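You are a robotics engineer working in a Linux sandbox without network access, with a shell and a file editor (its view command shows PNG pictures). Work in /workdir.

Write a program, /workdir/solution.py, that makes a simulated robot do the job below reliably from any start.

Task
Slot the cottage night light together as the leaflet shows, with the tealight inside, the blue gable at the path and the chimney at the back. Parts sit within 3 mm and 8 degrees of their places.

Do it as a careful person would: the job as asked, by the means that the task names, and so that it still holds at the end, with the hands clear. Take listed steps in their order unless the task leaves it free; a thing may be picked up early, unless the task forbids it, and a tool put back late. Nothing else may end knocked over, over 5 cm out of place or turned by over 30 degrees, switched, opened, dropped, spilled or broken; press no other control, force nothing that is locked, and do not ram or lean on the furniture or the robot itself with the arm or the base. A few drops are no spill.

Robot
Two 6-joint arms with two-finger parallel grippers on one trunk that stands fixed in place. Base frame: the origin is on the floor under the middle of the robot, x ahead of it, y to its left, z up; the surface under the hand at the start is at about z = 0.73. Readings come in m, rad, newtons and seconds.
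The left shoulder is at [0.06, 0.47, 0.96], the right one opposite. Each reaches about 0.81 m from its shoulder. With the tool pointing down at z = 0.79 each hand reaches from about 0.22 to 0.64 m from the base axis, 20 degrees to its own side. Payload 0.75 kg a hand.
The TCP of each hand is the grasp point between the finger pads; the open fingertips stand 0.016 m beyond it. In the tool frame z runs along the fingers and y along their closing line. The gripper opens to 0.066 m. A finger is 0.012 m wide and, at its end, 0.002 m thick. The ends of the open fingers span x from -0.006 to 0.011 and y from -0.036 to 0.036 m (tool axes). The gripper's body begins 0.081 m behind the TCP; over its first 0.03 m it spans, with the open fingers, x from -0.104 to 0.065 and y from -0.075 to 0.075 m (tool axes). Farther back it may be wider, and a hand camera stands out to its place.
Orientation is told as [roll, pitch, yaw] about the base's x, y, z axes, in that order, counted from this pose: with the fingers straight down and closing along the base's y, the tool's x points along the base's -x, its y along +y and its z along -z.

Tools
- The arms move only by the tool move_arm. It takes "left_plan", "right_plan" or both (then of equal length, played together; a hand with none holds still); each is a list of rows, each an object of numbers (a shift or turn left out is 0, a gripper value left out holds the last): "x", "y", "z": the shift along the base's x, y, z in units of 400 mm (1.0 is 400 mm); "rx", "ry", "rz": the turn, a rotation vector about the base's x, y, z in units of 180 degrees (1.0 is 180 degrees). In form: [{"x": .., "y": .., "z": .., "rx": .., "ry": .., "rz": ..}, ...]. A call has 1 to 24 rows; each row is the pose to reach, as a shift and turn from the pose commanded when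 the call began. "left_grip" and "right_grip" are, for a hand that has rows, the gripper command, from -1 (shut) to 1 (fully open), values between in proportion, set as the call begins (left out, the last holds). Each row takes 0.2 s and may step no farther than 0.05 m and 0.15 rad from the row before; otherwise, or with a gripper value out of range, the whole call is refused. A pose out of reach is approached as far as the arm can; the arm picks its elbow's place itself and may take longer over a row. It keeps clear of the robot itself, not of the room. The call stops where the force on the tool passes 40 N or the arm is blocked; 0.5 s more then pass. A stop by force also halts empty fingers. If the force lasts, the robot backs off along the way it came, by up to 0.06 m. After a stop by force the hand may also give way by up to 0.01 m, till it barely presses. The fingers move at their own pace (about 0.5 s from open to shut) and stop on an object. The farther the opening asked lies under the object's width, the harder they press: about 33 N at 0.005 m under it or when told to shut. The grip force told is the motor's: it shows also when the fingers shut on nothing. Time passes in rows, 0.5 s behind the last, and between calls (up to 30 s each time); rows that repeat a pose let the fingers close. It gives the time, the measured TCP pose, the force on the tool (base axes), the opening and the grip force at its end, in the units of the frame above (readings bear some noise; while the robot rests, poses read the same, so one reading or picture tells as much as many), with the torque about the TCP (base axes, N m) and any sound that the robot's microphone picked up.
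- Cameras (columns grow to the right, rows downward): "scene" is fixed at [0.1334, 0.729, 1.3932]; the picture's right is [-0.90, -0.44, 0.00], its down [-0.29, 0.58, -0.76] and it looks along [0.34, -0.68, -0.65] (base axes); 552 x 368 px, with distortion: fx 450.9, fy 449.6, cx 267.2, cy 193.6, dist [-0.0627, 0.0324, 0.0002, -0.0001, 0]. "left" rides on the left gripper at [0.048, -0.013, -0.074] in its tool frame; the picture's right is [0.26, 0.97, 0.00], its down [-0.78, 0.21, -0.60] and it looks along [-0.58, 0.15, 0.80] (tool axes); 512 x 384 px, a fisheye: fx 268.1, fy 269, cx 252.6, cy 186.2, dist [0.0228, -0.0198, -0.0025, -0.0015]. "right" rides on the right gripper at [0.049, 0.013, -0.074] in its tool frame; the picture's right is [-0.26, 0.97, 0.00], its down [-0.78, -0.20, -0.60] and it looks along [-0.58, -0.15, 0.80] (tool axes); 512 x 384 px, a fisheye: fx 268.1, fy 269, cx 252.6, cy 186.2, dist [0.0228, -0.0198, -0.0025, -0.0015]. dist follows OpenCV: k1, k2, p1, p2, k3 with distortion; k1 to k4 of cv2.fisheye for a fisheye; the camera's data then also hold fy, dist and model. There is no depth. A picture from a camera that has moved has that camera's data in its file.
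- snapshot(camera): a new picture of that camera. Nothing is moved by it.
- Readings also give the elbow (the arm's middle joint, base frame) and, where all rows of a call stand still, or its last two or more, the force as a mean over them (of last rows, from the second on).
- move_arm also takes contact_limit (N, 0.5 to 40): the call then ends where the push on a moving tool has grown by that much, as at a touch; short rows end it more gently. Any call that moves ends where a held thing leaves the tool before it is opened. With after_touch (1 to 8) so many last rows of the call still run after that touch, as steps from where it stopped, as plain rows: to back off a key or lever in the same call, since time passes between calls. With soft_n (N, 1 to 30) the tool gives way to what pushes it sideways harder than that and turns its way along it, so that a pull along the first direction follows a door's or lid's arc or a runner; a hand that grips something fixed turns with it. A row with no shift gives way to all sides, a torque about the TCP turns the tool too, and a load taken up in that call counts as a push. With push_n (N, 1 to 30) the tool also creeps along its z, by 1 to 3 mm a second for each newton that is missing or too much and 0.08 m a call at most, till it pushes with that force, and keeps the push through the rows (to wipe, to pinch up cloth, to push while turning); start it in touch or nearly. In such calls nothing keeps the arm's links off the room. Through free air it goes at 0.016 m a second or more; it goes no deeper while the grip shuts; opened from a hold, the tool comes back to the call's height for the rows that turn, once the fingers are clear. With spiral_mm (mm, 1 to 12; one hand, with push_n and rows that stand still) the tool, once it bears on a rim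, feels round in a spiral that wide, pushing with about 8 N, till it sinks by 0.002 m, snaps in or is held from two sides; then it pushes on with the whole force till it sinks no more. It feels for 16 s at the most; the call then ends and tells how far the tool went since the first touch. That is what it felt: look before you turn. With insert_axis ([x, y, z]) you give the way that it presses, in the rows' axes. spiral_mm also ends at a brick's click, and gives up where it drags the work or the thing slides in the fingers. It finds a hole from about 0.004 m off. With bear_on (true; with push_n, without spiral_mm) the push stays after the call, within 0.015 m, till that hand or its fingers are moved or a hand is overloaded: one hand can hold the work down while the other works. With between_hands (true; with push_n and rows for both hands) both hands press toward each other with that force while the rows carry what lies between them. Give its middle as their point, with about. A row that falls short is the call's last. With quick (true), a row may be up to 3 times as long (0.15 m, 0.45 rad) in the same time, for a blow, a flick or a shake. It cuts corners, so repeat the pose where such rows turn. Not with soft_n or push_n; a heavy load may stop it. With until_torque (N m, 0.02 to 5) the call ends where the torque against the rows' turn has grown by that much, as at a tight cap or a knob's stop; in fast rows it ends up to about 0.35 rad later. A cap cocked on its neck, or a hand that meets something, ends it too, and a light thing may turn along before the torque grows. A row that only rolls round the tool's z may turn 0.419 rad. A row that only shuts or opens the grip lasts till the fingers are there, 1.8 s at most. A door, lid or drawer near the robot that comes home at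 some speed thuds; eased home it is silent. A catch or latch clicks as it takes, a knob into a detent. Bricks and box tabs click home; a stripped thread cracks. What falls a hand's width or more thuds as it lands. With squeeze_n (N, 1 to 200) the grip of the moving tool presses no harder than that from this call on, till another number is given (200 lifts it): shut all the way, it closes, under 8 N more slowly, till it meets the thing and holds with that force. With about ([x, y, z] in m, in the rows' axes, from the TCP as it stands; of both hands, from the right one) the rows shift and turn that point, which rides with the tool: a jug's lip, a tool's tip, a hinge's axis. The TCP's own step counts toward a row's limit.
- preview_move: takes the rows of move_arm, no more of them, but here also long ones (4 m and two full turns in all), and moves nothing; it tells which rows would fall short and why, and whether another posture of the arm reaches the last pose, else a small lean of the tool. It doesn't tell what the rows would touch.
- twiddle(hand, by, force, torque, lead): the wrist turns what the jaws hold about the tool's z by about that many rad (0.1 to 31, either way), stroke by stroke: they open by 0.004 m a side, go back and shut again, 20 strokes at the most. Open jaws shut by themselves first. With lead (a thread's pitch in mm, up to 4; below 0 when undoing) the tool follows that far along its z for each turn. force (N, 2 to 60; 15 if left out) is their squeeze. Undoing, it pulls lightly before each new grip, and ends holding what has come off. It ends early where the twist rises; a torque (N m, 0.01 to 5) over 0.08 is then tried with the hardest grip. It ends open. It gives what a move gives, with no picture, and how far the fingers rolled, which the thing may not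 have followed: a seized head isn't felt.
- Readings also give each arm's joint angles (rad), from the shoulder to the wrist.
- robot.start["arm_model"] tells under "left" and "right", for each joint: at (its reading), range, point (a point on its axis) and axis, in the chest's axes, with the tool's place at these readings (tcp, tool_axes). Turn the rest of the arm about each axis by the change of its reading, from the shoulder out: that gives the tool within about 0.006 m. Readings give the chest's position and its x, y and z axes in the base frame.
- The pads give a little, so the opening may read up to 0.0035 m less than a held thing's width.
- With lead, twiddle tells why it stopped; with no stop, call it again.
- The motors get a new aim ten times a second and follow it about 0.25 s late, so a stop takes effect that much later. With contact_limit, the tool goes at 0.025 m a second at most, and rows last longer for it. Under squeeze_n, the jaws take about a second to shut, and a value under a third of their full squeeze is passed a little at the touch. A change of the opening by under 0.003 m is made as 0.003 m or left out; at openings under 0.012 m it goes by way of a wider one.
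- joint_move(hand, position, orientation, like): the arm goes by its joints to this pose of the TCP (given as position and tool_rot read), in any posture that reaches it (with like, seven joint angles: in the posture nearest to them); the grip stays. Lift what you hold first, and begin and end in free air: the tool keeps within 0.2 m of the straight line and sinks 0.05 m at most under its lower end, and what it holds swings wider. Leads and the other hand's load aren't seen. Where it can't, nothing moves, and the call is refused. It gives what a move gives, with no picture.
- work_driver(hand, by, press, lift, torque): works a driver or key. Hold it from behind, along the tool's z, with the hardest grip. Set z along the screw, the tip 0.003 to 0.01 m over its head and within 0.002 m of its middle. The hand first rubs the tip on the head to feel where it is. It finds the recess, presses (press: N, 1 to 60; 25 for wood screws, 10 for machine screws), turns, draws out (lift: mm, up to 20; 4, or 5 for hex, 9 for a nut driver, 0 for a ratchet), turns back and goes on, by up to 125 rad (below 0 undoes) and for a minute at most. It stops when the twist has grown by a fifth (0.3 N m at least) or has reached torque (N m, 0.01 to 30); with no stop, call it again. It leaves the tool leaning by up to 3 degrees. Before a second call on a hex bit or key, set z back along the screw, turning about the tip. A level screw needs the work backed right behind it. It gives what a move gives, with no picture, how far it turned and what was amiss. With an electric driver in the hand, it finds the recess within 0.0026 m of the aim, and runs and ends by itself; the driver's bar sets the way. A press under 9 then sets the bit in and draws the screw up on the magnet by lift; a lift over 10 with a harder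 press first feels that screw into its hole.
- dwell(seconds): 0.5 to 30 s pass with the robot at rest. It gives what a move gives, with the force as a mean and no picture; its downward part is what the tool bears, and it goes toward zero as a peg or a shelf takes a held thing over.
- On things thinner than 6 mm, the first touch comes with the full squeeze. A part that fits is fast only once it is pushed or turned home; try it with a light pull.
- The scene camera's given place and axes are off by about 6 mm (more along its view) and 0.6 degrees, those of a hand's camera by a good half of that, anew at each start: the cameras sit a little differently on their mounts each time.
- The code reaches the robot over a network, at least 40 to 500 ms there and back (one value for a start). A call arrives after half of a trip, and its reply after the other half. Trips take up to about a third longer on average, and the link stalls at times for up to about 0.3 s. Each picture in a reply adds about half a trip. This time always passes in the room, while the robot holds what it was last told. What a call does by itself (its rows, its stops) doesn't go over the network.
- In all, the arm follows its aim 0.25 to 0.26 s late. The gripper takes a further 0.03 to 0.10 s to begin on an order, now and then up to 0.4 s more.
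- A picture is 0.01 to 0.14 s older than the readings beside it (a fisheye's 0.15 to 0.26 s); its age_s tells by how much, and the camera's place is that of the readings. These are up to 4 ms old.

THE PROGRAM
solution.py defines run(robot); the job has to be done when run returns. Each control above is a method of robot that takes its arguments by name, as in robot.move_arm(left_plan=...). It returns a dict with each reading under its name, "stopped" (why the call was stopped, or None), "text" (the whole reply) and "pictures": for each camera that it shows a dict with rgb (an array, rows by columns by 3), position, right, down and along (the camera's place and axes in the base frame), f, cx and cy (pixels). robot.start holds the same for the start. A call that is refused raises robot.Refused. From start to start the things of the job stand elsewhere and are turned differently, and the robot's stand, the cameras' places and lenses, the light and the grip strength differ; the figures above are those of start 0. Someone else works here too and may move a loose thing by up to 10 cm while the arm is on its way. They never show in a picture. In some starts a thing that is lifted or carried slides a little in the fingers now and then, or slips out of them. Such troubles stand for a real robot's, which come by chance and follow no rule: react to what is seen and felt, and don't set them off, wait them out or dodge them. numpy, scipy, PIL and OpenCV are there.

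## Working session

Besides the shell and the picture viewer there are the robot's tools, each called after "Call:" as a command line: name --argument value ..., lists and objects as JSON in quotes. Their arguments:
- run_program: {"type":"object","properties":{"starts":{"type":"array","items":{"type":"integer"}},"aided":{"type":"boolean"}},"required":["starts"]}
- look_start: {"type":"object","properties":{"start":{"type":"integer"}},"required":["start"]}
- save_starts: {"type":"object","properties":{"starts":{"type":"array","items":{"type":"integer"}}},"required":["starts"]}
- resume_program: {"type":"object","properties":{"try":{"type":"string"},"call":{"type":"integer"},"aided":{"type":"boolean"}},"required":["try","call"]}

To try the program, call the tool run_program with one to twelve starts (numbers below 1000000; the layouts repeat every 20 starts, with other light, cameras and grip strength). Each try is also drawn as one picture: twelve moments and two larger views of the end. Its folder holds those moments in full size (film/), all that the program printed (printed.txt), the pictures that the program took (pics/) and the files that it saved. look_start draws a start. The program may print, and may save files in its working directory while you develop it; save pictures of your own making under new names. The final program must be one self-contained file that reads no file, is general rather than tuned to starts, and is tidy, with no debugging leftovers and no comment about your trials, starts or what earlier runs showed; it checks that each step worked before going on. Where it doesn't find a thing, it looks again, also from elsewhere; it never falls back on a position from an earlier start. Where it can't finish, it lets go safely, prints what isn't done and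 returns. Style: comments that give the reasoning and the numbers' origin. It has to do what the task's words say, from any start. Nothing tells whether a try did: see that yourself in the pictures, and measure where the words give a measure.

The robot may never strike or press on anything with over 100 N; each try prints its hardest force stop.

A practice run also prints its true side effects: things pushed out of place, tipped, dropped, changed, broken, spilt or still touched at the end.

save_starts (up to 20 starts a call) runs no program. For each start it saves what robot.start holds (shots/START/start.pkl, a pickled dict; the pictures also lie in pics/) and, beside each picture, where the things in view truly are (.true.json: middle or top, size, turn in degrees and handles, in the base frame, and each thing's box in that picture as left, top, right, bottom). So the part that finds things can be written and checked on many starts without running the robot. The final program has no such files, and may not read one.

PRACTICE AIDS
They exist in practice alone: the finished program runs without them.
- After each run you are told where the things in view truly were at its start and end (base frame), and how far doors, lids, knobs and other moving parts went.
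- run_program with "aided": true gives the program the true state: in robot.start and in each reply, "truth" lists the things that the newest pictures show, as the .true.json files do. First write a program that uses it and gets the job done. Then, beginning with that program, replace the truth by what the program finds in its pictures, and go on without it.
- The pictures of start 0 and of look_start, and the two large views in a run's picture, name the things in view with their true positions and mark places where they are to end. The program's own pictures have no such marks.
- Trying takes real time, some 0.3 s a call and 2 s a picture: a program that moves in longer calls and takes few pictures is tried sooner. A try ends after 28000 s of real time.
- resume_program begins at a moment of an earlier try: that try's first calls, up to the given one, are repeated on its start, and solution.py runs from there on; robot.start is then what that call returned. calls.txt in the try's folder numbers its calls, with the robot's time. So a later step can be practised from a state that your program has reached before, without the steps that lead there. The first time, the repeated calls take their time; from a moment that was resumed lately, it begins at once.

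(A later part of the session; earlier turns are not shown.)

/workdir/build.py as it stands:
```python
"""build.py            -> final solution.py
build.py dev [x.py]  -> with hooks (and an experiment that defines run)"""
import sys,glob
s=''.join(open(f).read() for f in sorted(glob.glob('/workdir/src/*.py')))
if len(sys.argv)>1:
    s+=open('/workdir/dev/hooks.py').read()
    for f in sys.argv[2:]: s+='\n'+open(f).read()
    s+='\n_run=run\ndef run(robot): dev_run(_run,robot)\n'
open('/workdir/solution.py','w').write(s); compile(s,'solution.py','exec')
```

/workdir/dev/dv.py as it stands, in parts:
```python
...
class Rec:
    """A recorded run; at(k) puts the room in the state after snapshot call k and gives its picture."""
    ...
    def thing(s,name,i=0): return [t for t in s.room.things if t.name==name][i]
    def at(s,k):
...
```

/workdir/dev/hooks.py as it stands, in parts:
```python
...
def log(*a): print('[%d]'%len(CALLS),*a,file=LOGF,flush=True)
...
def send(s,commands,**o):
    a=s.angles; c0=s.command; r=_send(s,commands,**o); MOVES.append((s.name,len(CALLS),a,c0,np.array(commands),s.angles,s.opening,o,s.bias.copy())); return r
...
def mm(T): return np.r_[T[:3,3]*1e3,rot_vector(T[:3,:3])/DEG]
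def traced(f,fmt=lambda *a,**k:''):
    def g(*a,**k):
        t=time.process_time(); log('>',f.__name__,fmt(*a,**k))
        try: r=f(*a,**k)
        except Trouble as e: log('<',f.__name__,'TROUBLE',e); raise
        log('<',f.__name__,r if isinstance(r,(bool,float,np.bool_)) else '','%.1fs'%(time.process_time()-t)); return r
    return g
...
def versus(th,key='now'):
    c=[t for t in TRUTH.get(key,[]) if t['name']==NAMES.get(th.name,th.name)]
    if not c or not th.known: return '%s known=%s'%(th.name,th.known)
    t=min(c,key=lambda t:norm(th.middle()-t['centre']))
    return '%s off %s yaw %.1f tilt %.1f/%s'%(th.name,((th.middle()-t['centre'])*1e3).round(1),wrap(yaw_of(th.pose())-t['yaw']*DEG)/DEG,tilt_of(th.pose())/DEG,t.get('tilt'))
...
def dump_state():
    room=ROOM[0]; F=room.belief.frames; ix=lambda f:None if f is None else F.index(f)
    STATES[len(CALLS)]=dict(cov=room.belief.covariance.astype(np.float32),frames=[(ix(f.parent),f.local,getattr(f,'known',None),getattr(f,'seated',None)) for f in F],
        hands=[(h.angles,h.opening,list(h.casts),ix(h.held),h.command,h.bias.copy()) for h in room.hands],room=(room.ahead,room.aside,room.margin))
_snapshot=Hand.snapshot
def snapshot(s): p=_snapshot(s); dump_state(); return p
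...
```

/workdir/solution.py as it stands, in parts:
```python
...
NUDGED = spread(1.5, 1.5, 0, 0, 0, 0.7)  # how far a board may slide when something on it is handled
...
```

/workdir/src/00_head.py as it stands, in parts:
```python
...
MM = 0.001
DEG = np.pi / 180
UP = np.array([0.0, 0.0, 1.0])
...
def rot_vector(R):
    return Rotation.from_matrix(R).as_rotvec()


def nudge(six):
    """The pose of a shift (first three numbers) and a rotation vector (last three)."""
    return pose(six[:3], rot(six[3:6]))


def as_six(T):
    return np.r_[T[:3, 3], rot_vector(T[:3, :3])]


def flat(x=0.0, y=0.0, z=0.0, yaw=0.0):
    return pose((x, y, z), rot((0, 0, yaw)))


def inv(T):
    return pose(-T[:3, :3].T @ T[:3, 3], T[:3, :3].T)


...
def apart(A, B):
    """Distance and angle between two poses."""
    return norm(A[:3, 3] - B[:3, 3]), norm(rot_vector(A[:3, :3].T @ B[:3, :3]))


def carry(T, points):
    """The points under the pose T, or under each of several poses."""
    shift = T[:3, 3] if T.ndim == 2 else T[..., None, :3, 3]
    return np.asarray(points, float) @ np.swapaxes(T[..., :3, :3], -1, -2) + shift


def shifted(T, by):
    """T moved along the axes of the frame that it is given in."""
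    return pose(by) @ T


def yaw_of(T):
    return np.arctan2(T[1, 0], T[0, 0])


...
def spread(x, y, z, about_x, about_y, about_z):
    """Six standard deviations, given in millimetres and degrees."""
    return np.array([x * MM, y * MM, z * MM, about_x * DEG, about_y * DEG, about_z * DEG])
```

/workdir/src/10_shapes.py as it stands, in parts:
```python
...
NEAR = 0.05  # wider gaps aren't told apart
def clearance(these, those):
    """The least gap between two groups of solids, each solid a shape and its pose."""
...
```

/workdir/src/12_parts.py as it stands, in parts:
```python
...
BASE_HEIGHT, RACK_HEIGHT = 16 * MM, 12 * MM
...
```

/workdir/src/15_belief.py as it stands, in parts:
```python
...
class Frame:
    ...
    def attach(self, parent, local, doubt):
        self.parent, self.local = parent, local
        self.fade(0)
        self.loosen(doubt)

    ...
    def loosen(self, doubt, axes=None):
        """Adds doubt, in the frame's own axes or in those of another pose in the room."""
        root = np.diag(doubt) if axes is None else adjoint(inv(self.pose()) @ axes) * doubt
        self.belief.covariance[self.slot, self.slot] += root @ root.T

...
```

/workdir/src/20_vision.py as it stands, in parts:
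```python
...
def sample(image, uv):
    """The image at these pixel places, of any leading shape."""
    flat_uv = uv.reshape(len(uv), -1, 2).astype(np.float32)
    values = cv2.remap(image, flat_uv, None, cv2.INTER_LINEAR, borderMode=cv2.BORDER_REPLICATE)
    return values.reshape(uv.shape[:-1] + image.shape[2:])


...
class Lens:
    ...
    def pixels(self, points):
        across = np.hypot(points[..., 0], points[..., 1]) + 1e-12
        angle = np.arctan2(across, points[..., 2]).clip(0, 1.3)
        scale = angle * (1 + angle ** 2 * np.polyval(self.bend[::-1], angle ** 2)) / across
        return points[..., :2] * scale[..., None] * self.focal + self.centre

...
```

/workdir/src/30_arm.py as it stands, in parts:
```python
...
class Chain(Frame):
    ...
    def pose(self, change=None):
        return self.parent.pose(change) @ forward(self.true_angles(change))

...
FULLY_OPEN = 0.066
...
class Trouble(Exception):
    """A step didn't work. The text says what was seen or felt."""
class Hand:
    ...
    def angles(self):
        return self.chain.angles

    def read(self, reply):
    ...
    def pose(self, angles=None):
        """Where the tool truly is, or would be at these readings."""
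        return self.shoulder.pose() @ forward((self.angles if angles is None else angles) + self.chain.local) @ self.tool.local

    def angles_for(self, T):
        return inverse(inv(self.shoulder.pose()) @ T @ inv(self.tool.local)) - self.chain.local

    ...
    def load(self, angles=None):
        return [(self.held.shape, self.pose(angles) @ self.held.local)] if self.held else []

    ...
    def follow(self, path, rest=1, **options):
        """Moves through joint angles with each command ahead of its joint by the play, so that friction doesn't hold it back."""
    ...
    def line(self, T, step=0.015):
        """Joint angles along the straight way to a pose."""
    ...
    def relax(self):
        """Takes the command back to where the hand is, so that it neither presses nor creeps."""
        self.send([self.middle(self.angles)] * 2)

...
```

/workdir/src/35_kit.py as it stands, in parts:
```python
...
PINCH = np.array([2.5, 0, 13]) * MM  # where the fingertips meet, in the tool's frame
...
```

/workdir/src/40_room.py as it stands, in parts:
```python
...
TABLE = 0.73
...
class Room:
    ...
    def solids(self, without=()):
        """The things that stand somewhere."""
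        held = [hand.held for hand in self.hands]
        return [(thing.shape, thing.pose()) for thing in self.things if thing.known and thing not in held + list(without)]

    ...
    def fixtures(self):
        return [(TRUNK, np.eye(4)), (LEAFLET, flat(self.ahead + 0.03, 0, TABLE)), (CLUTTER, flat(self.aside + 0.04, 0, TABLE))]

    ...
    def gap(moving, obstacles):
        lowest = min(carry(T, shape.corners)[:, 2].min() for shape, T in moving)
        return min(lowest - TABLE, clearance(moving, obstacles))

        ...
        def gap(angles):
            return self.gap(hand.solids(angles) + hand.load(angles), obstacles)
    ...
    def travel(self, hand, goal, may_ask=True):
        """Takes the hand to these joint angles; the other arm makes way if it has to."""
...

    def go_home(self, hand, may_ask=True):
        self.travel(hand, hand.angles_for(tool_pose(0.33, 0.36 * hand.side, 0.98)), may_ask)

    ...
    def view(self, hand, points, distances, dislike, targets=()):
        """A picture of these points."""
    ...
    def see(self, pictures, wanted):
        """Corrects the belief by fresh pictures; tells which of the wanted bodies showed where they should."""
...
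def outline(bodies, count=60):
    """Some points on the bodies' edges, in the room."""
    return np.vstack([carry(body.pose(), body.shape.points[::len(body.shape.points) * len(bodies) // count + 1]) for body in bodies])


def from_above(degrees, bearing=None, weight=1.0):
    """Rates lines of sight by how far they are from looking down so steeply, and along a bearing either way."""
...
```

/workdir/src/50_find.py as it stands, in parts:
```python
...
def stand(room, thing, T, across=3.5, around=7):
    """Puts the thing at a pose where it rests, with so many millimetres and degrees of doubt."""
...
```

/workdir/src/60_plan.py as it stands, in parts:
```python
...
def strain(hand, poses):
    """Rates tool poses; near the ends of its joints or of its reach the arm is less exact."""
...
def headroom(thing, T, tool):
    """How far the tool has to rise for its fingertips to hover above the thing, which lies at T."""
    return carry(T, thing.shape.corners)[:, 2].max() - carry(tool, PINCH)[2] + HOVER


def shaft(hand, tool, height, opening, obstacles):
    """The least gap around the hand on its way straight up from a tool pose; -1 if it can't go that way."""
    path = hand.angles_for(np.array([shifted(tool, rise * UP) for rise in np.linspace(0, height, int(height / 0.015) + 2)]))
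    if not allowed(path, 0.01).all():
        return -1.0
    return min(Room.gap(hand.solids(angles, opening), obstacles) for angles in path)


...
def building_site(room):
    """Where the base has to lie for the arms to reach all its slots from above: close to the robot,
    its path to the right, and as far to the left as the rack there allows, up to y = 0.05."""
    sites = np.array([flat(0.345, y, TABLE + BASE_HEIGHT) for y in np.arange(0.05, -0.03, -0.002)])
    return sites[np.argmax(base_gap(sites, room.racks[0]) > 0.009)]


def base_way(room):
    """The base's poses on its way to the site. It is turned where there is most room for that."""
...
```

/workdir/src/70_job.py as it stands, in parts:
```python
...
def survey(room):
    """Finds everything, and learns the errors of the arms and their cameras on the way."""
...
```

```bash
cd /workdir; cat > src/65_work.py <<'EOF'


# ---------------------------------------------------------------------------------------------
# Taking hold of things, and moving the base
# ---------------------------------------------------------------------------------------------

GRIPPED = spread(1.5, 0.15, 1.5, 0.3, 2, 0.3)  # in the tool's axes: the fingers centre and square what they hold
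SLID = spread(4, 0.1, 4, 0.2, 6, 0.2)  # how far it may slide between them while it is carried


def look(room, hands, wanted):
    """Corrects the belief by a picture from each of these hands; tells which of the wanted things showed."""
    for hand in hands:
        hand.relax()
    return room.see([hand.snapshot() for hand in hands], wanted + [finger for hand in hands for finger in hand.fingers])


def come_down(room, hand, thing, grasp, opening):
    """Brings the fingers to the grasp, after a look from just above it whether the thing is still there."""
    obstacles = room.solids() + room.fixtures()
    tool = thing.pose() @ grasp
    rise = headroom(thing, thing.pose(), tool)
    while rise < 0.12 and Room.gap(hand.solids(hand.angles_for(shifted(tool, rise * UP)), FULLY_OPEN), obstacles) < 0.008:
        rise += 0.005
    hand.grip(FULLY_OPEN)  # so that the fingers don't hide the thing
    room.travel(hand, hand.angles_for(shifted(tool, rise * UP)))
    if thing not in look(room, [hand], [thing]):
        thing.known = False
        raise Trouble(f"the {thing.name} isn't where it was")
    tool = thing.pose() @ grasp
    hand.grip(opening)
    hand.follow(hand.line(shifted(tool, headroom(thing, thing.pose(), tool) * UP - 0.008 * UP)))
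    hand.follow(hand.line(shifted(tool, 0.005 * UP), 0.008))
    hand.settle(tool, PINCH, 0.8)


def rise(hand, height):
    """Straight up, and slowly over the first 0.012 m, where slots and fingers are still engaged."""
    start = hand.pose()
    heights = np.r_[np.arange(0.003, 0.012, 0.003), np.arange(0.012, height, 0.01), height]
    hand.follow(hand.angles_for(np.array([shifted(start, z * UP) for z in heights])))


def pick(room, hand, thing, grasp):
    come_down(room, hand, thing, grasp, thing.width + SPARE_OPENING)
    hand.relax()
    hand.grip(0)
    # The pads give by up to 0.0035 m.
    if not max(thing.width - 0.004, 0.0015) < hand.opening < thing.width + 0.002:
        found = hand.opening
        let_go(room, hand, thing)
        thing.known = False
        raise Trouble(f"the fingers closed to {found / MM:.0f} mm on the {thing.name}")
    off = as_six(inv(hand.pose()) @ thing.pose() @ grasp)
    thing.attach(hand.tool, nudge(off * (1, 0, 1, 0, 1, 0)) @ inv(grasp), np.zeros(6))
    thing.loosen(GRIPPED, hand.pose())
    hand.held = thing
    if thing in room.slots:
        room.slots.pop(thing)[0].loosen(NUDGED)
    rise(hand, 0.03)


def let_go(room, hand, thing):
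    hand.relax()
    hand.grip(thing.width + SPARE_OPENING)
    hand.held = None
    rise(hand, headroom(thing, thing.pose(), hand.pose()))


def base_hold(room, way):
    """The hand and the grasp that can take the base farthest along its way, and how far that is."""
    base = room.base
    obstacles = room.solids([base]) + room.fixtures()
    tools = np.concatenate([base.pose()[None], way])[:, None] @ base.grasps
    options = []
    for hand in room.hands:
        costs = strain(hand, tools)
        costs[1:][np.abs(np.diff(hand.angles_for(tools), axis=0)).max(-1) > 0.5] = np.inf  # a joint would wrap round
        costs = np.maximum.accumulate(costs)
        counts = (costs < 2).sum(0) - 1
        options += [(costs[count, k] - 0.2 * count, count, hand, k) for k, count in enumerate(counts) if count > 0]
    for _, count, hand, k in sorted(options, key=lambda option: option[0])[:60]:
        if shaft(hand, tools[0, k], 0.02, FULLY_OPEN, obstacles) > 0.006 and all(
                Room.gap(hand.solids(hand.angles_for(T), base.width), obstacles) > 0.01 for T in tools[1:count + 1, k]):
            return hand, base.grasps[k], count
    raise Trouble("no way to take hold of the base")


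def drag_base(room, way):
    """Slides the base along its way, as far as one hold allows."""
    base = room.base
    hand, grasp, count = base_hold(room, way)
    come_down(room, hand, base, grasp, base.width - SPARE_OPENING)
    hand.lower(0.004, 1.5)
    hand.grip(base.width + 0.006)
    hold = inv(base.pose()) @ hand.pose()
    base.attach(hand.tool, inv(hold), spread(1.5, 1.5, 0.5, 0.3, 0.3, 2))
    room.make_way(hand, [hand.angles_for(T @ hold) for T in way[:count:3]])
    hand.follow(hand.angles_for(way[:count] @ hold), rest=2)
    for _ in range(3):
        # The arm is soft and stays behind by what the base's friction takes, so it is led on by that.
        miss = hand.angles_for(way[count - 1] @ hold) - hand.angles
        if apart(base.pose(), way[count - 1])[0] > 0.002:
            hand.send([hand.command + 0.9 * miss] * 2)
    hand.relax()
    hand.grip(base.width - SPARE_OPENING)
    place = base.pose()
    stand(room, base, flat(*place[:2, 3], TABLE + BASE_HEIGHT, yaw_of(place)))
    rise(hand, 0.04)
    hand.grip(FULLY_OPEN)
    if base not in room.see([room.view(hand, outline([base]), (0.2, 0.28), from_above(70))], [base] + hand.fingers):
        base.known = False
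        raise Trouble("the base didn't follow the hand")
EOF
python - <<'EOF'
p='/workdir/src/40_room.py'; s=open(p).read()
s=s.replace('''    def go_home(self''','''    def make_way(self, hand, path):
        """Sends the other arm home if it is near any of these joint angles."""
        if min(clearance(hand.solids(angles), hand.partner.solids()) for angles in path) < NEAR:
            self.go_home(hand.partner, may_ask=False)

    def go_home(self''')
open(p,'w').write(s)
p='/workdir/dev/hooks.py'; s=open(p).read()
s=s.replace("room=(room.ahead,room.aside,room.margin))","room=(room.ahead,room.aside,room.margin),slots=[ix(p) for p in room.slots])")
s+='''
def resume(robot,run,k):
    """The room as it was after snapshot call k of that run."""
    R=pickle.load(open('/workdir/runs/%s/rec.pkl'%run,'rb')); robot.start=R['start']; room=Room(robot); S=R['states'][k]; F=room.belief.frames
    room.belief.covariance=S['cov'].astype(float)
    for f,(p,l,kn,se) in zip(F,S['frames']):
        f.parent=None if p is None else F[p]; f.local=l
        if kn is not None: f.known=kn
        if se is not None: f.seated=se
    for h,(a,o,c,held,cmd,b) in zip(room.hands,S['hands']): h.chain.angles=a; h.opening=o; h.casts=list(c); h.held=None if held is None else F[held]; h.command=cmd; h.bias=b.copy()
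    room.ahead,room.aside,room.margin=S['room']
    if 'slots' in S: room.slots={p:v for p,v in room.slots.items() if F.index(p) in S['slots']}
    CALLS.extend([('old',{},{})]*k); return room
def mark(room,tag):
    room.left.snapshot(); log('MARK',tag)
for _n,_f in dict(come_down=lambda room,h,th,g,o:'%s %s lean %.0f'%(h.name,th.name,np.arccos(-(th.pose()@g)[2,2])/DEG),drag_base=lambda room,w:len(w)).items():
    globals()[_n]=traced(globals()[_n],_f)
_settle=Hand.settle
def settle(s,T,tip,within=.4):
    n=len(CALLS); m=lambda:np.r_[(carry(T,tip)-carry(s.pose(),tip))*1e3,rot_vector(T[:3,:3]@s.pose()[:3,:3].T)/DEG]
    a=m(); _settle(s,T,tip,within); log('  settle',len(CALLS)-n,'calls',a,'->',m())
Hand.settle=settle
_lower=Hand.lower
def lower(s,by,force,**k):
    n=len(CALLS); a=s.pose(); r=_lower(s,by,force,**k); log('  lower %.1f: %.1f in %d calls'%(by*1e3,r*1e3,len(CALLS)-n),'drift',(carry(s.pose(),PINCH)-carry(a,PINCH))[:2]*1e3); return r
Hand.lower=lower
_grip=Hand.grip
def grip(s,o,**k):
    a=s.pose(); _grip(s,o,**k)
    if o<.06: log('  grip %.1f -> %.1f'%(o*1e3,s.opening*1e3),'moved',mm(inv(a)@s.pose()))
Hand.grip=grip
'''
open(p,'w').write(s)
EOF
cat > dev/x4.py <<'EOF'
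def run(robot):
    room=Room(robot)
    survey(room)
    for th in room.things: log(versus(th,'all'))
    mark(room,'surveyed')
    for _ in range(4):
        if apart(room.base.pose(),building_site(room))[0]<.006 and abs(yaw_of(room.base.pose()))<4*DEG: break
        drag_base(room,base_way(room)); log(versus(room.base),mm(room.base.pose()))
    mark(room,'base')
EOF
python build.py dev dev/x4.py
```

```text
(no output)
```

Call:
run_program --starts '[0,2,7]' --aided true

```text
start 0: the program ran to its end; ended at 292 s after 116 calls; force stops 0; side effects: none; picture: runs/013_start0/film.png
truly, at the start (base frame, m): cottage base middle [0.483, -0.01, 0.738], turned -95.0 degrees; door gable middle [0.476, 0.388, 0.783], turned -78.0 degrees; side wall panel middle [0.41, 0.374, 0.76], turned -78.0 degrees; tabbed tree half middle [0.348, 0.36, 0.769], turned -78.0 degrees; picket fence middle [0.288, 0.348, 0.753], turned -78.0 degrees; window gable middle [0.501, 0.27, 0.783], turned -78.0 degrees; side wall panel middle [0.435, 0.256, 0.76], turned -78.0 degrees; tabbed tree half middle [0.373, 0.243, 0.769], turned -78.0 degrees; picket fence middle [0.313, 0.23, 0.753], turned -78.0 degrees; pointed tree half middle [0.443, -0.36, 0.769], turned -91.0 degrees; pointed tree half middle [0.508, -0.361, 0.769], turned -91.0 degrees; battery tealight middle [0.464, -0.259, 0.762], turned -98.0 degrees; cottage roof middle [0.583, -0.396, 0.772], turned -73.0 degrees; chimney pot middle [0.596, -0.224, 0.743], turned 88.0 degrees; snowman figure middle [0.432, -0.471, 0.755], turned -146.0 degrees; roof board middle [0.415, -0.284, 0.736], turned -91.0 degrees
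truly, at the end (base frame, m): cottage base middle [0.397, 0.032, 0.738], turned -90.0 degrees; door gable middle [0.476, 0.388, 0.783], turned -78.0 degrees; side wall panel middle [0.41, 0.374, 0.76], turned -78.0 degrees; tabbed tree half middle [0.348, 0.36, 0.769], turned -78.0 degrees; picket fence middle [0.288, 0.348, 0.753], turned -78.0 degrees; window gable middle [0.501, 0.27, 0.783], turned -78.0 degrees; side wall panel middle [0.435, 0.256, 0.76], turned -78.0 degrees; tabbed tree half middle [0.373, 0.243, 0.769], turned -78.0 degrees; picket fence middle [0.313, 0.23, 0.753], turned -78.0 degrees; pointed tree half middle [0.508, -0.361, 0.769], turned -91.0 degrees; battery tealight middle [0.464, -0.259, 0.762], turned -98.0 degrees; cottage roof middle [0.659, -0.413, 0.766], turned -77.0 degrees; chimney pot middle [0.596, -0.224, 0.743], turned 88.0 degrees; roof board middle [0.415, -0.284, 0.736], turned -91.0 degrees; green lead plug middle [0.619, -0.502, 0.737], turned -90.0 degrees; green test lead middle [0.519, -0.54, 0.733]
solution.py:1630: RuntimeWarning: invalid value encountered in arccos
  cost = near_ends + stretched + 0.1 * np.abs(angles[..., 3]) + 0.03 * np.abs(angles[..., 5]) + np.arccos(-poses[..., 2, 2]) ** 2
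Traceback (most recent call last):
  File "solution.py", line 1939, in dev_run
    try: body(r)
         ~~~~^^^
  File "solution.py", line 1992, in run
    drag_base(room,base_way(room)); log(versus(room.base),mm(room.base.pose()))
    ~~~~~~~~~^^^^^^^^^^^^^^^^^^^^^
  File "solution.py", line 1922, in g
    try: r=f(*a,**k)
           ~^^^^^^^^
  File "solution.py", line 1845, in drag_base
    raise Trouble("the base didn't follow the hand")
<run_path>.Trouble: the base didn't follow the hand

start 2: the program ran to its end; ended at 278 s after 107 calls; force stops 0; side effects: none; picture: runs/013_start2/film.png
truly, at the start (base frame, m): cottage base middle [0.464, -0.017, 0.738], turned -68.0 degrees; door gable middle [0.564, 0.386, 0.783], turned -85.0 degrees; side wall panel middle [0.498, 0.38, 0.76], turned -85.0 degrees; tabbed tree half middle [0.434, 0.375, 0.769], turned -85.0 degrees; picket fence middle [0.373, 0.37, 0.753], turned -85.0 degrees; window gable middle [0.574, 0.266, 0.783], turned -85.0 degrees; side wall panel middle [0.508, 0.26, 0.76], turned -85.0 degrees; tabbed tree half middle [0.444, 0.255, 0.769], turned -85.0 degrees; picket fence middle [0.383, 0.25, 0.753], turned -85.0 degrees; pointed tree half middle [0.469, -0.397, 0.769], turned -80.0 degrees; pointed tree half middle [0.533, -0.386, 0.769], turned -80.0 degrees; battery tealight middle [0.316, -0.272, 0.762], turned 110.0 degrees; cottage roof middle [0.623, -0.376, 0.772], turned 51.0 degrees; chimney pot middle [0.432, -0.474, 0.739], turned -1.0 degrees; snowman figure middle [0.371, -0.415, 0.759], turned -80.0 degrees; wall board middle [0.473, 0.318, 0.736], turned -85.0 degrees
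truly, at the end (base frame, m): cottage base middle [0.428, 0.01, 0.738], turned -66.0 degrees; door gable middle [0.564, 0.386, 0.783], turned -85.0 degrees; side wall panel middle [0.498, 0.38, 0.76], turned -85.0 degrees; tabbed tree half middle [0.434, 0.375, 0.769], turned -85.0 degrees; picket fence middle [0.373, 0.37, 0.753], turned -85.0 degrees; window gable middle [0.574, 0.266, 0.783], turned -85.0 degrees; side wall panel middle [0.508, 0.26, 0.76], turned -85.0 degrees; tabbed tree half middle [0.444, 0.255, 0.769], turned -85.0 degrees; picket fence middle [0.383, 0.25, 0.753], turned -85.0 degrees; pointed tree half middle [0.469, -0.397, 0.769], turned -80.0 degrees; pointed tree half middle [0.533, -0.386, 0.769], turned -80.0 degrees; battery tealight middle [0.316, -0.272, 0.762], turned 110.0 degrees; cottage roof middle [0.623, -0.376, 0.772], turned 51.0 degrees; chimney pot middle [0.432, -0.474, 0.739], turned -1.0 degrees; snowman figure middle [0.371, -0.415, 0.759], turned -80.0 degrees; wall board middle [0.473, 0.318, 0.736], turned -85.0 degrees
solution.py:1630: RuntimeWarning: invalid value encountered in arccos
  cost = near_ends + stretched + 0.1 * np.abs(angles[..., 3]) + 0.03 * np.abs(angles[..., 5]) + np.arccos(-poses[..., 2, 2]) ** 2
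Traceback (most recent call last):
  File "solution.py", line 1939, in dev_run
    try: body(r)
         ~~~~^^^
  File "solution.py", line 1992, in run
    drag_base(room,base_way(room)); log(versus(room.base),mm(room.base.pose()))
    ~~~~~~~~~^^^^^^^^^^^^^^^^^^^^^
  File "solution.py", line 1922, in g
    try: r=f(*a,**k)
           ~^^^^^^^^
  File "solution.py", line 1845, in drag_base
    raise Trouble("the base didn't follow the hand")
<run_path>.Trouble: the base didn't follow the hand

start 7: the program ran to its end; ended at 273 s after 106 calls; force stops 0; side effects: none; picture: runs/013_start7/film.png
truly, at the start (base frame, m): cottage base middle [0.418, 0.105, 0.738], turned -90.0 degrees; door gable middle [0.52, 0.464, 0.783], turned -90.0 degrees; side wall panel middle [0.453, 0.464, 0.76], turned -90.0 degrees; tabbed tree half middle [0.389, 0.464, 0.769], turned -90.0 degrees; picket fence middle [0.328, 0.464, 0.753], turned -90.0 degrees; window gable middle [0.52, 0.344, 0.783], turned -90.0 degrees; side wall panel middle [0.453, 0.344, 0.76], turned -90.0 degrees; tabbed tree half middle [0.389, 0.344, 0.769], turned -90.0 degrees; picket fence middle [0.328, 0.344, 0.753], turned -90.0 degrees; pointed tree half middle [0.433, -0.282, 0.769], turned -94.0 degrees; pointed tree half middle [0.498, -0.287, 0.769], turned -94.0 degrees; battery tealight middle [0.352, -0.154, 0.762], turned -116.0 degrees; cottage roof middle [0.471, -0.164, 0.778], turned -94.0 degrees; chimney pot middle [0.364, -0.227, 0.755], turned -42.0 degrees; snowman figure middle [0.53, -0.048, 0.755], turned -165.0 degrees; roof board middle [0.408, -0.205, 0.736], turned -94.0 degrees
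truly, at the end (base frame, m): cottage base middle [0.33, 0.072, 0.738], turned -85.0 degrees; door gable middle [0.52, 0.464, 0.783], turned -90.0 degrees; side wall panel middle [0.453, 0.464, 0.76], turned -90.0 degrees; tabbed tree half middle [0.389, 0.464, 0.769], turned -90.0 degrees; picket fence middle [0.328, 0.464, 0.753], turned -90.0 degrees; window gable middle [0.52, 0.344, 0.783], turned -90.0 degrees; side wall panel middle [0.453, 0.344, 0.76], turned -90.0 degrees; tabbed tree half middle [0.389, 0.344, 0.769], turned -90.0 degrees; picket fence middle [0.328, 0.344, 0.753], turned -90.0 degrees; pointed tree half middle [0.433, -0.282, 0.769], turned -94.0 degrees; pointed tree half middle [0.498, -0.287, 0.769], turned -94.0 degrees; battery tealight middle [0.309, -0.123, 0.762], turned -116.0 degrees; cottage roof middle [0.471, -0.164, 0.778], turned -94.0 degrees; chimney pot middle [0.364, -0.227, 0.755], turned -42.0 degrees; snowman figure middle [0.53, -0.048, 0.755], turned -165.0 degrees; roof board middle [0.408, -0.205, 0.736], turned -94.0 degrees
Traceback (most recent call last):
  File "solution.py", line 1939, in dev_run
    try: body(r)
         ~~~~^^^
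  File "solution.py", line 1992, in run
    drag_base(room,base_way(room)); log(versus(room.base),mm(room.base.pose()))
    ~~~~~~~~~^^^^^^^^^^^^^^^^^^^^^
  File "solution.py", line 1922, in g
    try: r=f(*a,**k)
           ~^^^^^^^^
  File "solution.py", line 1845, in drag_base
    raise Trouble("the base didn't follow the hand")
<run_path>.Trouble: the base didn't follow the hand
```

```bash
cd /workdir; for r in 013_start0 013_start7; do grep -v hints runs/$r/log.txt | sed -n '/search .*tealight/,$p' | grep -v Trace | grep '^\[' | cut -c1-170; done
```

```text
[63] > search ['tealight', 'roof', 'chimney pot', 'snowman']
[65] > examine roof [ 593.12 -389.11  773.29]
[67] fit018 ok roof 0.91(194) chi 2.6
[70] < examine False 1.1s
[70] > examine tealight [ 469.62 -254.25  763.41]
[73] fit019 ok tealight 0.96(92) chi 9.7
[75] fit020 ok tealight 0.90(70) chi 6.9
[75] < examine True 0.6s
[75] > examine chimney pot [ 602.99 -217.76  743.46]
[78] fit021 ok chimney pot 0.92(48) chi 0.4
[80] fit022 ok chimney pot 0.80(55) chi 0.8
[80] < examine True 0.9s
[80] > examine snowman [ 441.34 -469.12  755.34]
[82] fit023 ok snowman 0.82(83) chi 0.4
[84] fit024 ok snowman 0.82(68) chi 0.8
[84] < examine True 0.9s
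[87] > examine roof [ 667.18 -404.67  765.79]
[89] fit025 ok roof 0.92(198) chi 0.7
[91] fit026 ok roof 0.94(88) chi 2.5
[91] < examine True 1.1s
[91] < search  13.8s
[91] base off [3.1 6.9 1.6] yaw 0.4 tilt 0.1/0
[91] left rack off [-1.9  5.   0.5] yaw 0.8 tilt 0.3/0
[91] right rack off [7.8 4.6 1.4] yaw 0.8 tilt 0.2/0
[91] tealight off [6.3 6.6 1.8] yaw 99.1 tilt 0.4/0
[91] blue gable off [-2.7  7.   0.7] yaw 0.9 tilt 2.3/2
[91] window gable off [-0.8  7.4  0.8] yaw 1.3 tilt 2.0/2
[91] side wall off [-2.4  5.2  0.6] yaw 1.0 tilt 0.6/0
[91] side wall off [-0.4  6.   0.8] yaw 0.9 tilt 0.8/0
[91] roof off [7.2 8.7 0.8] yaw 0.8 tilt 0.4/0
[91] chimney pot off [5.9 8.6 0.6] yaw -88.2 tilt 0.5/0
[91] tabbed tree half off [-2.1  5.2 -0.2] yaw 0.6 tilt 1.4/2
[91] tabbed tree half off [-0.3  5.  -0. ] yaw 0.6 tilt 1.6/2
[91] pointed tree half off [9.3 5.2 2.1] yaw 0.8 tilt 0.2/0
[91] pointed tree half off [9.3 6.2 2. ] yaw 0.8 tilt 0.2/0
[91] snowman off [9.7 5.8 0.6] yaw 145.0 tilt 0.6/0
[91] fence off [-2.3  3.3 -0.1] yaw 0.9 tilt 0.5/0
[91] fence off [-0.4  4.2  0.1] yaw 0.8 tilt 0.7/0
[92] MARK surveyed
[92] > drag_base 30
[92] > come_down left base lean 24
[96] fit027 ok base 0.98(391) finger 0.85(71) finger 0.76(76) chi 9.8
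[97]   grip 20.0 -> 19.9 moved [-0.09  0.08 -0.07 -0.    0.   -0.  ]
[102]   settle 3 calls [-1.13  0.22 -5.6   0.11  0.2  -0.23] -> [ 0.45 -0.31 -1.09 -0.11  0.01  0.06]
[102] < come_down  0.2s
[104]   lower 4.0: 4.3 in 2 calls drift [-0.53  0.41]
[105]   grip 36.0 -> 34.3 moved [-3.08  0.48 -1.64  0.11 -0.69 -0.3 ]
[112]   grip 20.0 -> 19.9 moved [ 0.09 -0.14 -0.15 -0.   -0.   -0.  ]
[116] fit028 ok finger 0.95(71) finger 0.80(76) chi 0.0
[116] < drag_base TROUBLE the base didn't follow the hand
[116] cpu 30.647800291 wall 267.4500503540039
[58] > search ['tealight', 'roof', 'chimney pot', 'snowman']
[60] > examine chimney pot [ 368.91 -224.61  755.53]
[62] fit018 ok chimney pot 0.92(49) chi 0.4
[64] fit019 ok chimney pot 0.80(56) chi 0.4
[64] < examine True 0.8s
[64] > examine roof [ 476.83 -161.89  778.45]
[66] fit020 ok roof 0.90(207) chi 3.3
[68] fit021 ok roof 0.87(221) chi 2.8
[68] < examine True 0.9s
[68] > examine snowman [535.47 -44.53 755.58]
[70] fit022 ok snowman 0.75(80) chi 0.1
[73] fit023 ok snowman 0.68(74) chi 1.6
[73] < examine True 0.8s
[75] > examine tealight [ 313.78 -119.56  762.75]
[77] fit024 ok tealight 0.93(90) chi 2.1
[79] fit025 ok tealight 0.89(61) chi 1.6
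[79] < examine True 1.0s
[79] < search  15.8s
[79] base off [4.2 2.7 1.6] yaw -0.4 tilt 0.1/0
[79] left rack off [3.5 2.2 1.3] yaw 0.3 tilt 0.1/0
[79] right rack off [7.1 3.9 1.2] yaw -0.1 tilt 0.3/0
[79] tealight off [4.6 2.6 2.3] yaw 114.9 tilt 0.2/0
[79] blue gable off [3.2 2.9 1.2] yaw 0.1 tilt 1.7/2
[79] window gable off [3.7 2.6 1.4] yaw 0.4 tilt 1.6/2
[79] side wall off [2.6 2.5 1.3] yaw 0.2 tilt 0.1/0
[79] side wall off [3.1 2.3 1.5] yaw 0.2 tilt 0.1/0
[79] roof off [ 5.8  2.9 -0.1] yaw -0.0 tilt 0.3/0
[79] chimney pot off [5.3 2.9 0.2] yaw 42.0 tilt 0.3/0
[79] tabbed tree half off [3.  2.3 0.7] yaw 0.3 tilt 1.0/2
[79] tabbed tree half off [3.3 1.6 0.9] yaw 0.1 tilt 1.1/2
[79] pointed tree half off [6.6 3.7 1.4] yaw -0.0 tilt 0.4/0
[79] pointed tree half off [6.5 4.  1.5] yaw 0.1 tilt 0.4/0
[79] snowman off [5.2 3.6 0.2] yaw 163.7 tilt 0.2/0
[79] fence off [2.5 1.9 1. ] yaw 0.4 tilt 0.4/0
[79] fence off [2.9 1.6 1.1] yaw 0.2 tilt 0.2/0
[80] MARK surveyed
[80] > drag_base 25
[80] > come_down left base lean 8
[84] fit026 ok base 0.98(482) finger 0.92(70) finger 0.91(76) chi 4.9
[85]   grip 20.0 -> 20.7 moved [ 0.02 -0.1  -0.1   0.01  0.    0.11]
[90]   settle 3 calls [ 1.81 -1.1  -3.36  0.01 -0.24  0.04] -> [-0.25  0.35  0.49  0.11  0.12  0.  ]
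[90] < come_down  0.2s
[93]   lower 4.0: 5.2 in 3 calls drift [-0.16  0.55]
[94]   grip 36.0 -> 28.0 moved [ 0.5   1.51 -1.18 -0.11  0.    0.06]
[102]   grip 20.0 -> 19.9 moved [ 0.71 -0.02  0.51  0.17  0.24 -0.4 ]
[106] fit027 ok finger 0.95(70) finger 0.91(76) chi 0.1
[106] < drag_base TROUBLE the base didn't follow the hand
[106] cpu 32.453660273 wall 257.69384837150574
```

```bash
cd /workdir; cat > dev/rc.py <<'EOF'
"""rc.py run a b : readings of calls a..b"""
import sys,pickle,glob,numpy as np
R=pickle.load(open(glob.glob('/workdir/runs/%s*'%sys.argv[1])[0]+'/rec.pkl','rb')); np.set_printoptions(linewidth=200,suppress=True,precision=1)
for k in range(int(sys.argv[2]),min(int(sys.argv[3]),len(R['calls']))+1):
    n,kw,o=R['calls'][k-1]
    if n=='snapshot': print(k,'snap',kw['camera']); continue
    h='left' if 'left_plan' in kw or kw.get('hand')=='left' else 'right'
    print(k,h[0],len(kw.get(h+'_plan',[])),np.array(o[h+'_position'])*1e3,np.array(o[h+'_tool_rot'])*57.3,'F',np.array(o[h+'_contact_force']),'T',np.array(o[h+'_wrist_torque'])*100,'o %.1f g %.1f'%(o[h+'_opening']*1e3,o[h+'_grasp_force']),kw.get(h+'_grip',''),o['stopped'] or '')
EOF
python dev/rc.py 013_start7 90 103;  python dev/rc.py 013_start0 102 113
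```

```text
90 l 1 [441.1 108.6 759. ] [ -0.9  -7.7 -75.9] F [-2.   2.1  1.8] T [-11.  -5.   4.] o 20.7 g 0.1  
91 l 1 [440.3 109.1 755.8] [ -1.   -7.5 -75.9] F [-8.6  7.6  2.9] T [0. 0. 6.] o 20.7 g 0.0  
92 l 1 [441.  108.8 755.6] [ -1.   -7.5 -75.9] F [-8.6  6.3  2.9] T [0. 6. 1.] o 20.7 g 0.0  
93 l 1 [441.  109.1 753.8] [ -1.1  -7.4 -75.9] F [-5.9  6.8  4.4] T [11. 22. -2.] o 20.7 g 0.1  
94 l 4 [442.3 110.1 754.9] [ -1.   -7.4 -75.9] F [ 0.9 -1.6  0.7] T [ 18.   9. -11.] o 28.0 g 0.1 0.09090909090909083 
95 r 14 [ 320.9 -361.1  981.8] [ 0.6  1.8 -1.7] F [8.  3.6 2.4] T [-18.  17.   5.] o 66.1 g 0.2  
96 l 24 [378.6  99.8 759.2] [ 0.5 -7.8 17.9] F [10.3  2.6  6.4] T [  8. -42.  13.] o 32.5 g 0.1  
97 l 3 [354.2  83.  759.2] [ 0.6 -7.6 15.7] F [ 5.1 -2.6 -3.2] T [ 0. -1. -6.] o 32.5 g 0.0  
98 l 2 [347.6  78.9 759.3] [ 0.7 -7.1 15.1] F [0.6 7.5 4.8] T [-15. -24.  -6.] o 32.5 g 0.1  
99 l 2 [346.2  78.5 759.2] [ 0.8 -7.  15.1] F [-2. 16. 16.] T [-58. -16.  -9.] o 32.5 g 0.0  
100 l 2 [346.4  78.4 759.1] [ 0.8 -7.1 15.1] F [-1.2 16.3 26.7] T [-19.  24.  -1.] o 32.5 g 0.1  
101 l 2 [346.2  78.3 759.3] [ 0.9 -7.2 14.9] F [ 2.9 -4.5  2.9] T [-10.  16.  -6.] o 32.5 g 0.0  
102 l 4 [345.6  78.1 758.7] [ 0.7 -7.  15.3] F [ 1.  -0.9 -0.5] T [-10. -13.  -7.] o 19.9 g 0.0 -0.39393939393939403 
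103 l 9 [343.9  79.1 797.6] [ 0.9 -6.7 15.1] F [ 1.3 -0.7 -6.3] T [-21. -18.  -9.] o 19.9 g 0.1  
102 l 1 [501.9  -9.3 765.4] [ -0.3 -25.4 -51.1] F [ 3.3 -2.6  3.5] T [23. 12. -9.] o 19.9 g 0.1  
103 l 1 [501.4  -9.2 762.6] [ -0.3 -25.3 -51.1] F [ 2.9 -2.4  3.5] T [28. 17. -3.] o 19.9 g 0.1  
104 l 1 [501.4  -8.9 761.1] [ -0.3 -25.3 -51.1] F [ 0.7 -2.4  4.3] T [27. 17. -4.] o 19.9 g 0.0  
105 l 4 [503.2 -10.2 763.9] [ -0.5 -26.  -50.8] F [-4.4  4.6  4.1] T [-37. -16.   1.] o 34.3 g 0.1 0.09090909090909083 
106 l 24 [412.7  34.4 763.8] [ -0.9 -22.9  43.3] F [-4.4 13.1  7.3] T [ -9. -22. -18.] o 35.7 g 0.1  
107 l 8 [345.9  62.9 763.7] [ -0.8 -22.5  44. ] F [  9.9 -12.9  -0.8] T [27. 10.  7.] o 35.7 g 0.1  
108 l 2 [344.8  63.1 763.6] [ -1.1 -22.8  43.8] F [ 7.5 -8.2  1.8] T [  6. -17. -12.] o 35.3 g 0.0  
109 l 2 [341.9  63.6 763.6] [ -0.7 -22.7  43.8] F [ 6.5 -2.3  4.6] T [-14. -17. -21.] o 35.3 g 0.0  
110 l 2 [341.7  63.7 763.5] [ -0.7 -22.7  43.7] F [ 6.6 -0.5  9.8] T [17.  1. -2.] o 35.3 g 0.0  
111 l 2 [341.8  63.8 763.6] [ -0.7 -22.7  43.7] F [-1.3  3.2  0.2] T [ 4. -8. -4.] o 36.0 g 0.0  
112 l 4 [341.8  63.6 763.7] [ -0.7 -22.7  43.7] F [-1.2  3.6  0.4] T [-1. -5. -3.] o 19.9 g 0.0 -0.39393939393939403 
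113 l 9 [342.2  63.1 803.8] [ -0.7 -22.6  43.6] F [ 2.5 -8.3 -4.5] T [23.  1.  2.] o 19.9 g 0.0  
```

View /workdir/runs/013_start7/f026.jpg

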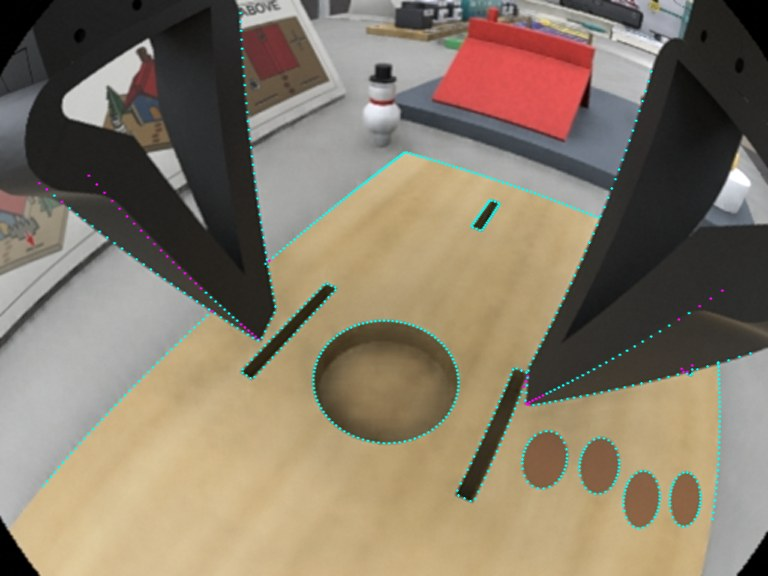

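```bash
cd /workdir; export OMP_NUM_THREADS=1 OPENBLAS_NUM_THREADS=1; cat > dev/m6.py <<'EOF'
from dv import *
for run,k in (('013_start7',84),('013_start0',96),('013_start2',None)):
    R=Rec(run)
    if k is None: k=[i for i in sorted(R.R['states'])][-2]
    pc=R.at(k); room=R.room; room.see([pc],[room.base]); V=inv(pc.camera.pose())@room.base.pose(); eye=inv(V)[:3,3]
    away=np.arctan2(.022-eye[1],-eye[0]); out=[]
    ds=np.arange(2,16,.5)
    for d in ds:
        a=away+np.linspace(-.7,.7,15); P=np.c_[19.4*np.cos(a),22+19.4*np.sin(a),0*a-d]*MM
        out.append(sample(pc.rgb,pc.lens.pixels(carry(V,P))[None]).mean())
    print(run,k,(eye*1e3).round(),' '.join('%.1f:%.0f'%x for x in zip(ds,out)))
EOF
python dev/m6.py
```

```text
013_start7 84 [-52.  -5.  90.] 2.0:73 2.5:73 3.0:72 3.5:70 4.0:69 4.5:68 5.0:66 5.5:65 6.0:65 6.5:64 7.0:64 7.5:63 8.0:62 8.5:62 9.0:63 9.5:66 10.0:71 10.5:76 11.0:79 11.5:81 12.0:82 12.5:84 13.0:85 13.5:86 14.0:87 14.5:89 15.0:91 15.5:93
013_start0 96 [-44. -42.  73.] 2.0:72 2.5:71 3.0:70 3.5:69 4.0:68 4.5:67 5.0:66 5.5:65 6.0:64 6.5:64 7.0:63 7.5:63 8.0:62 8.5:61 9.0:61 9.5:67 10.0:81 10.5:93 11.0:99 11.5:101 12.0:103 12.5:105 13.0:107 13.5:109 14.0:112 14.5:113 15.0:114 15.5:116
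013_start2 87 [-13. -54.  77.] 2.0:38 2.5:38 3.0:38 3.5:37 4.0:36 4.5:35 5.0:34 5.5:33 6.0:32 6.5:32 7.0:31 7.5:31 8.0:30 8.5:29 9.0:30 9.5:38 10.0:53 10.5:65 11.0:71 11.5:73 12.0:74 12.5:76 13.0:78 13.5:80 14.0:82 14.5:85 15.0:88 15.5:90
```

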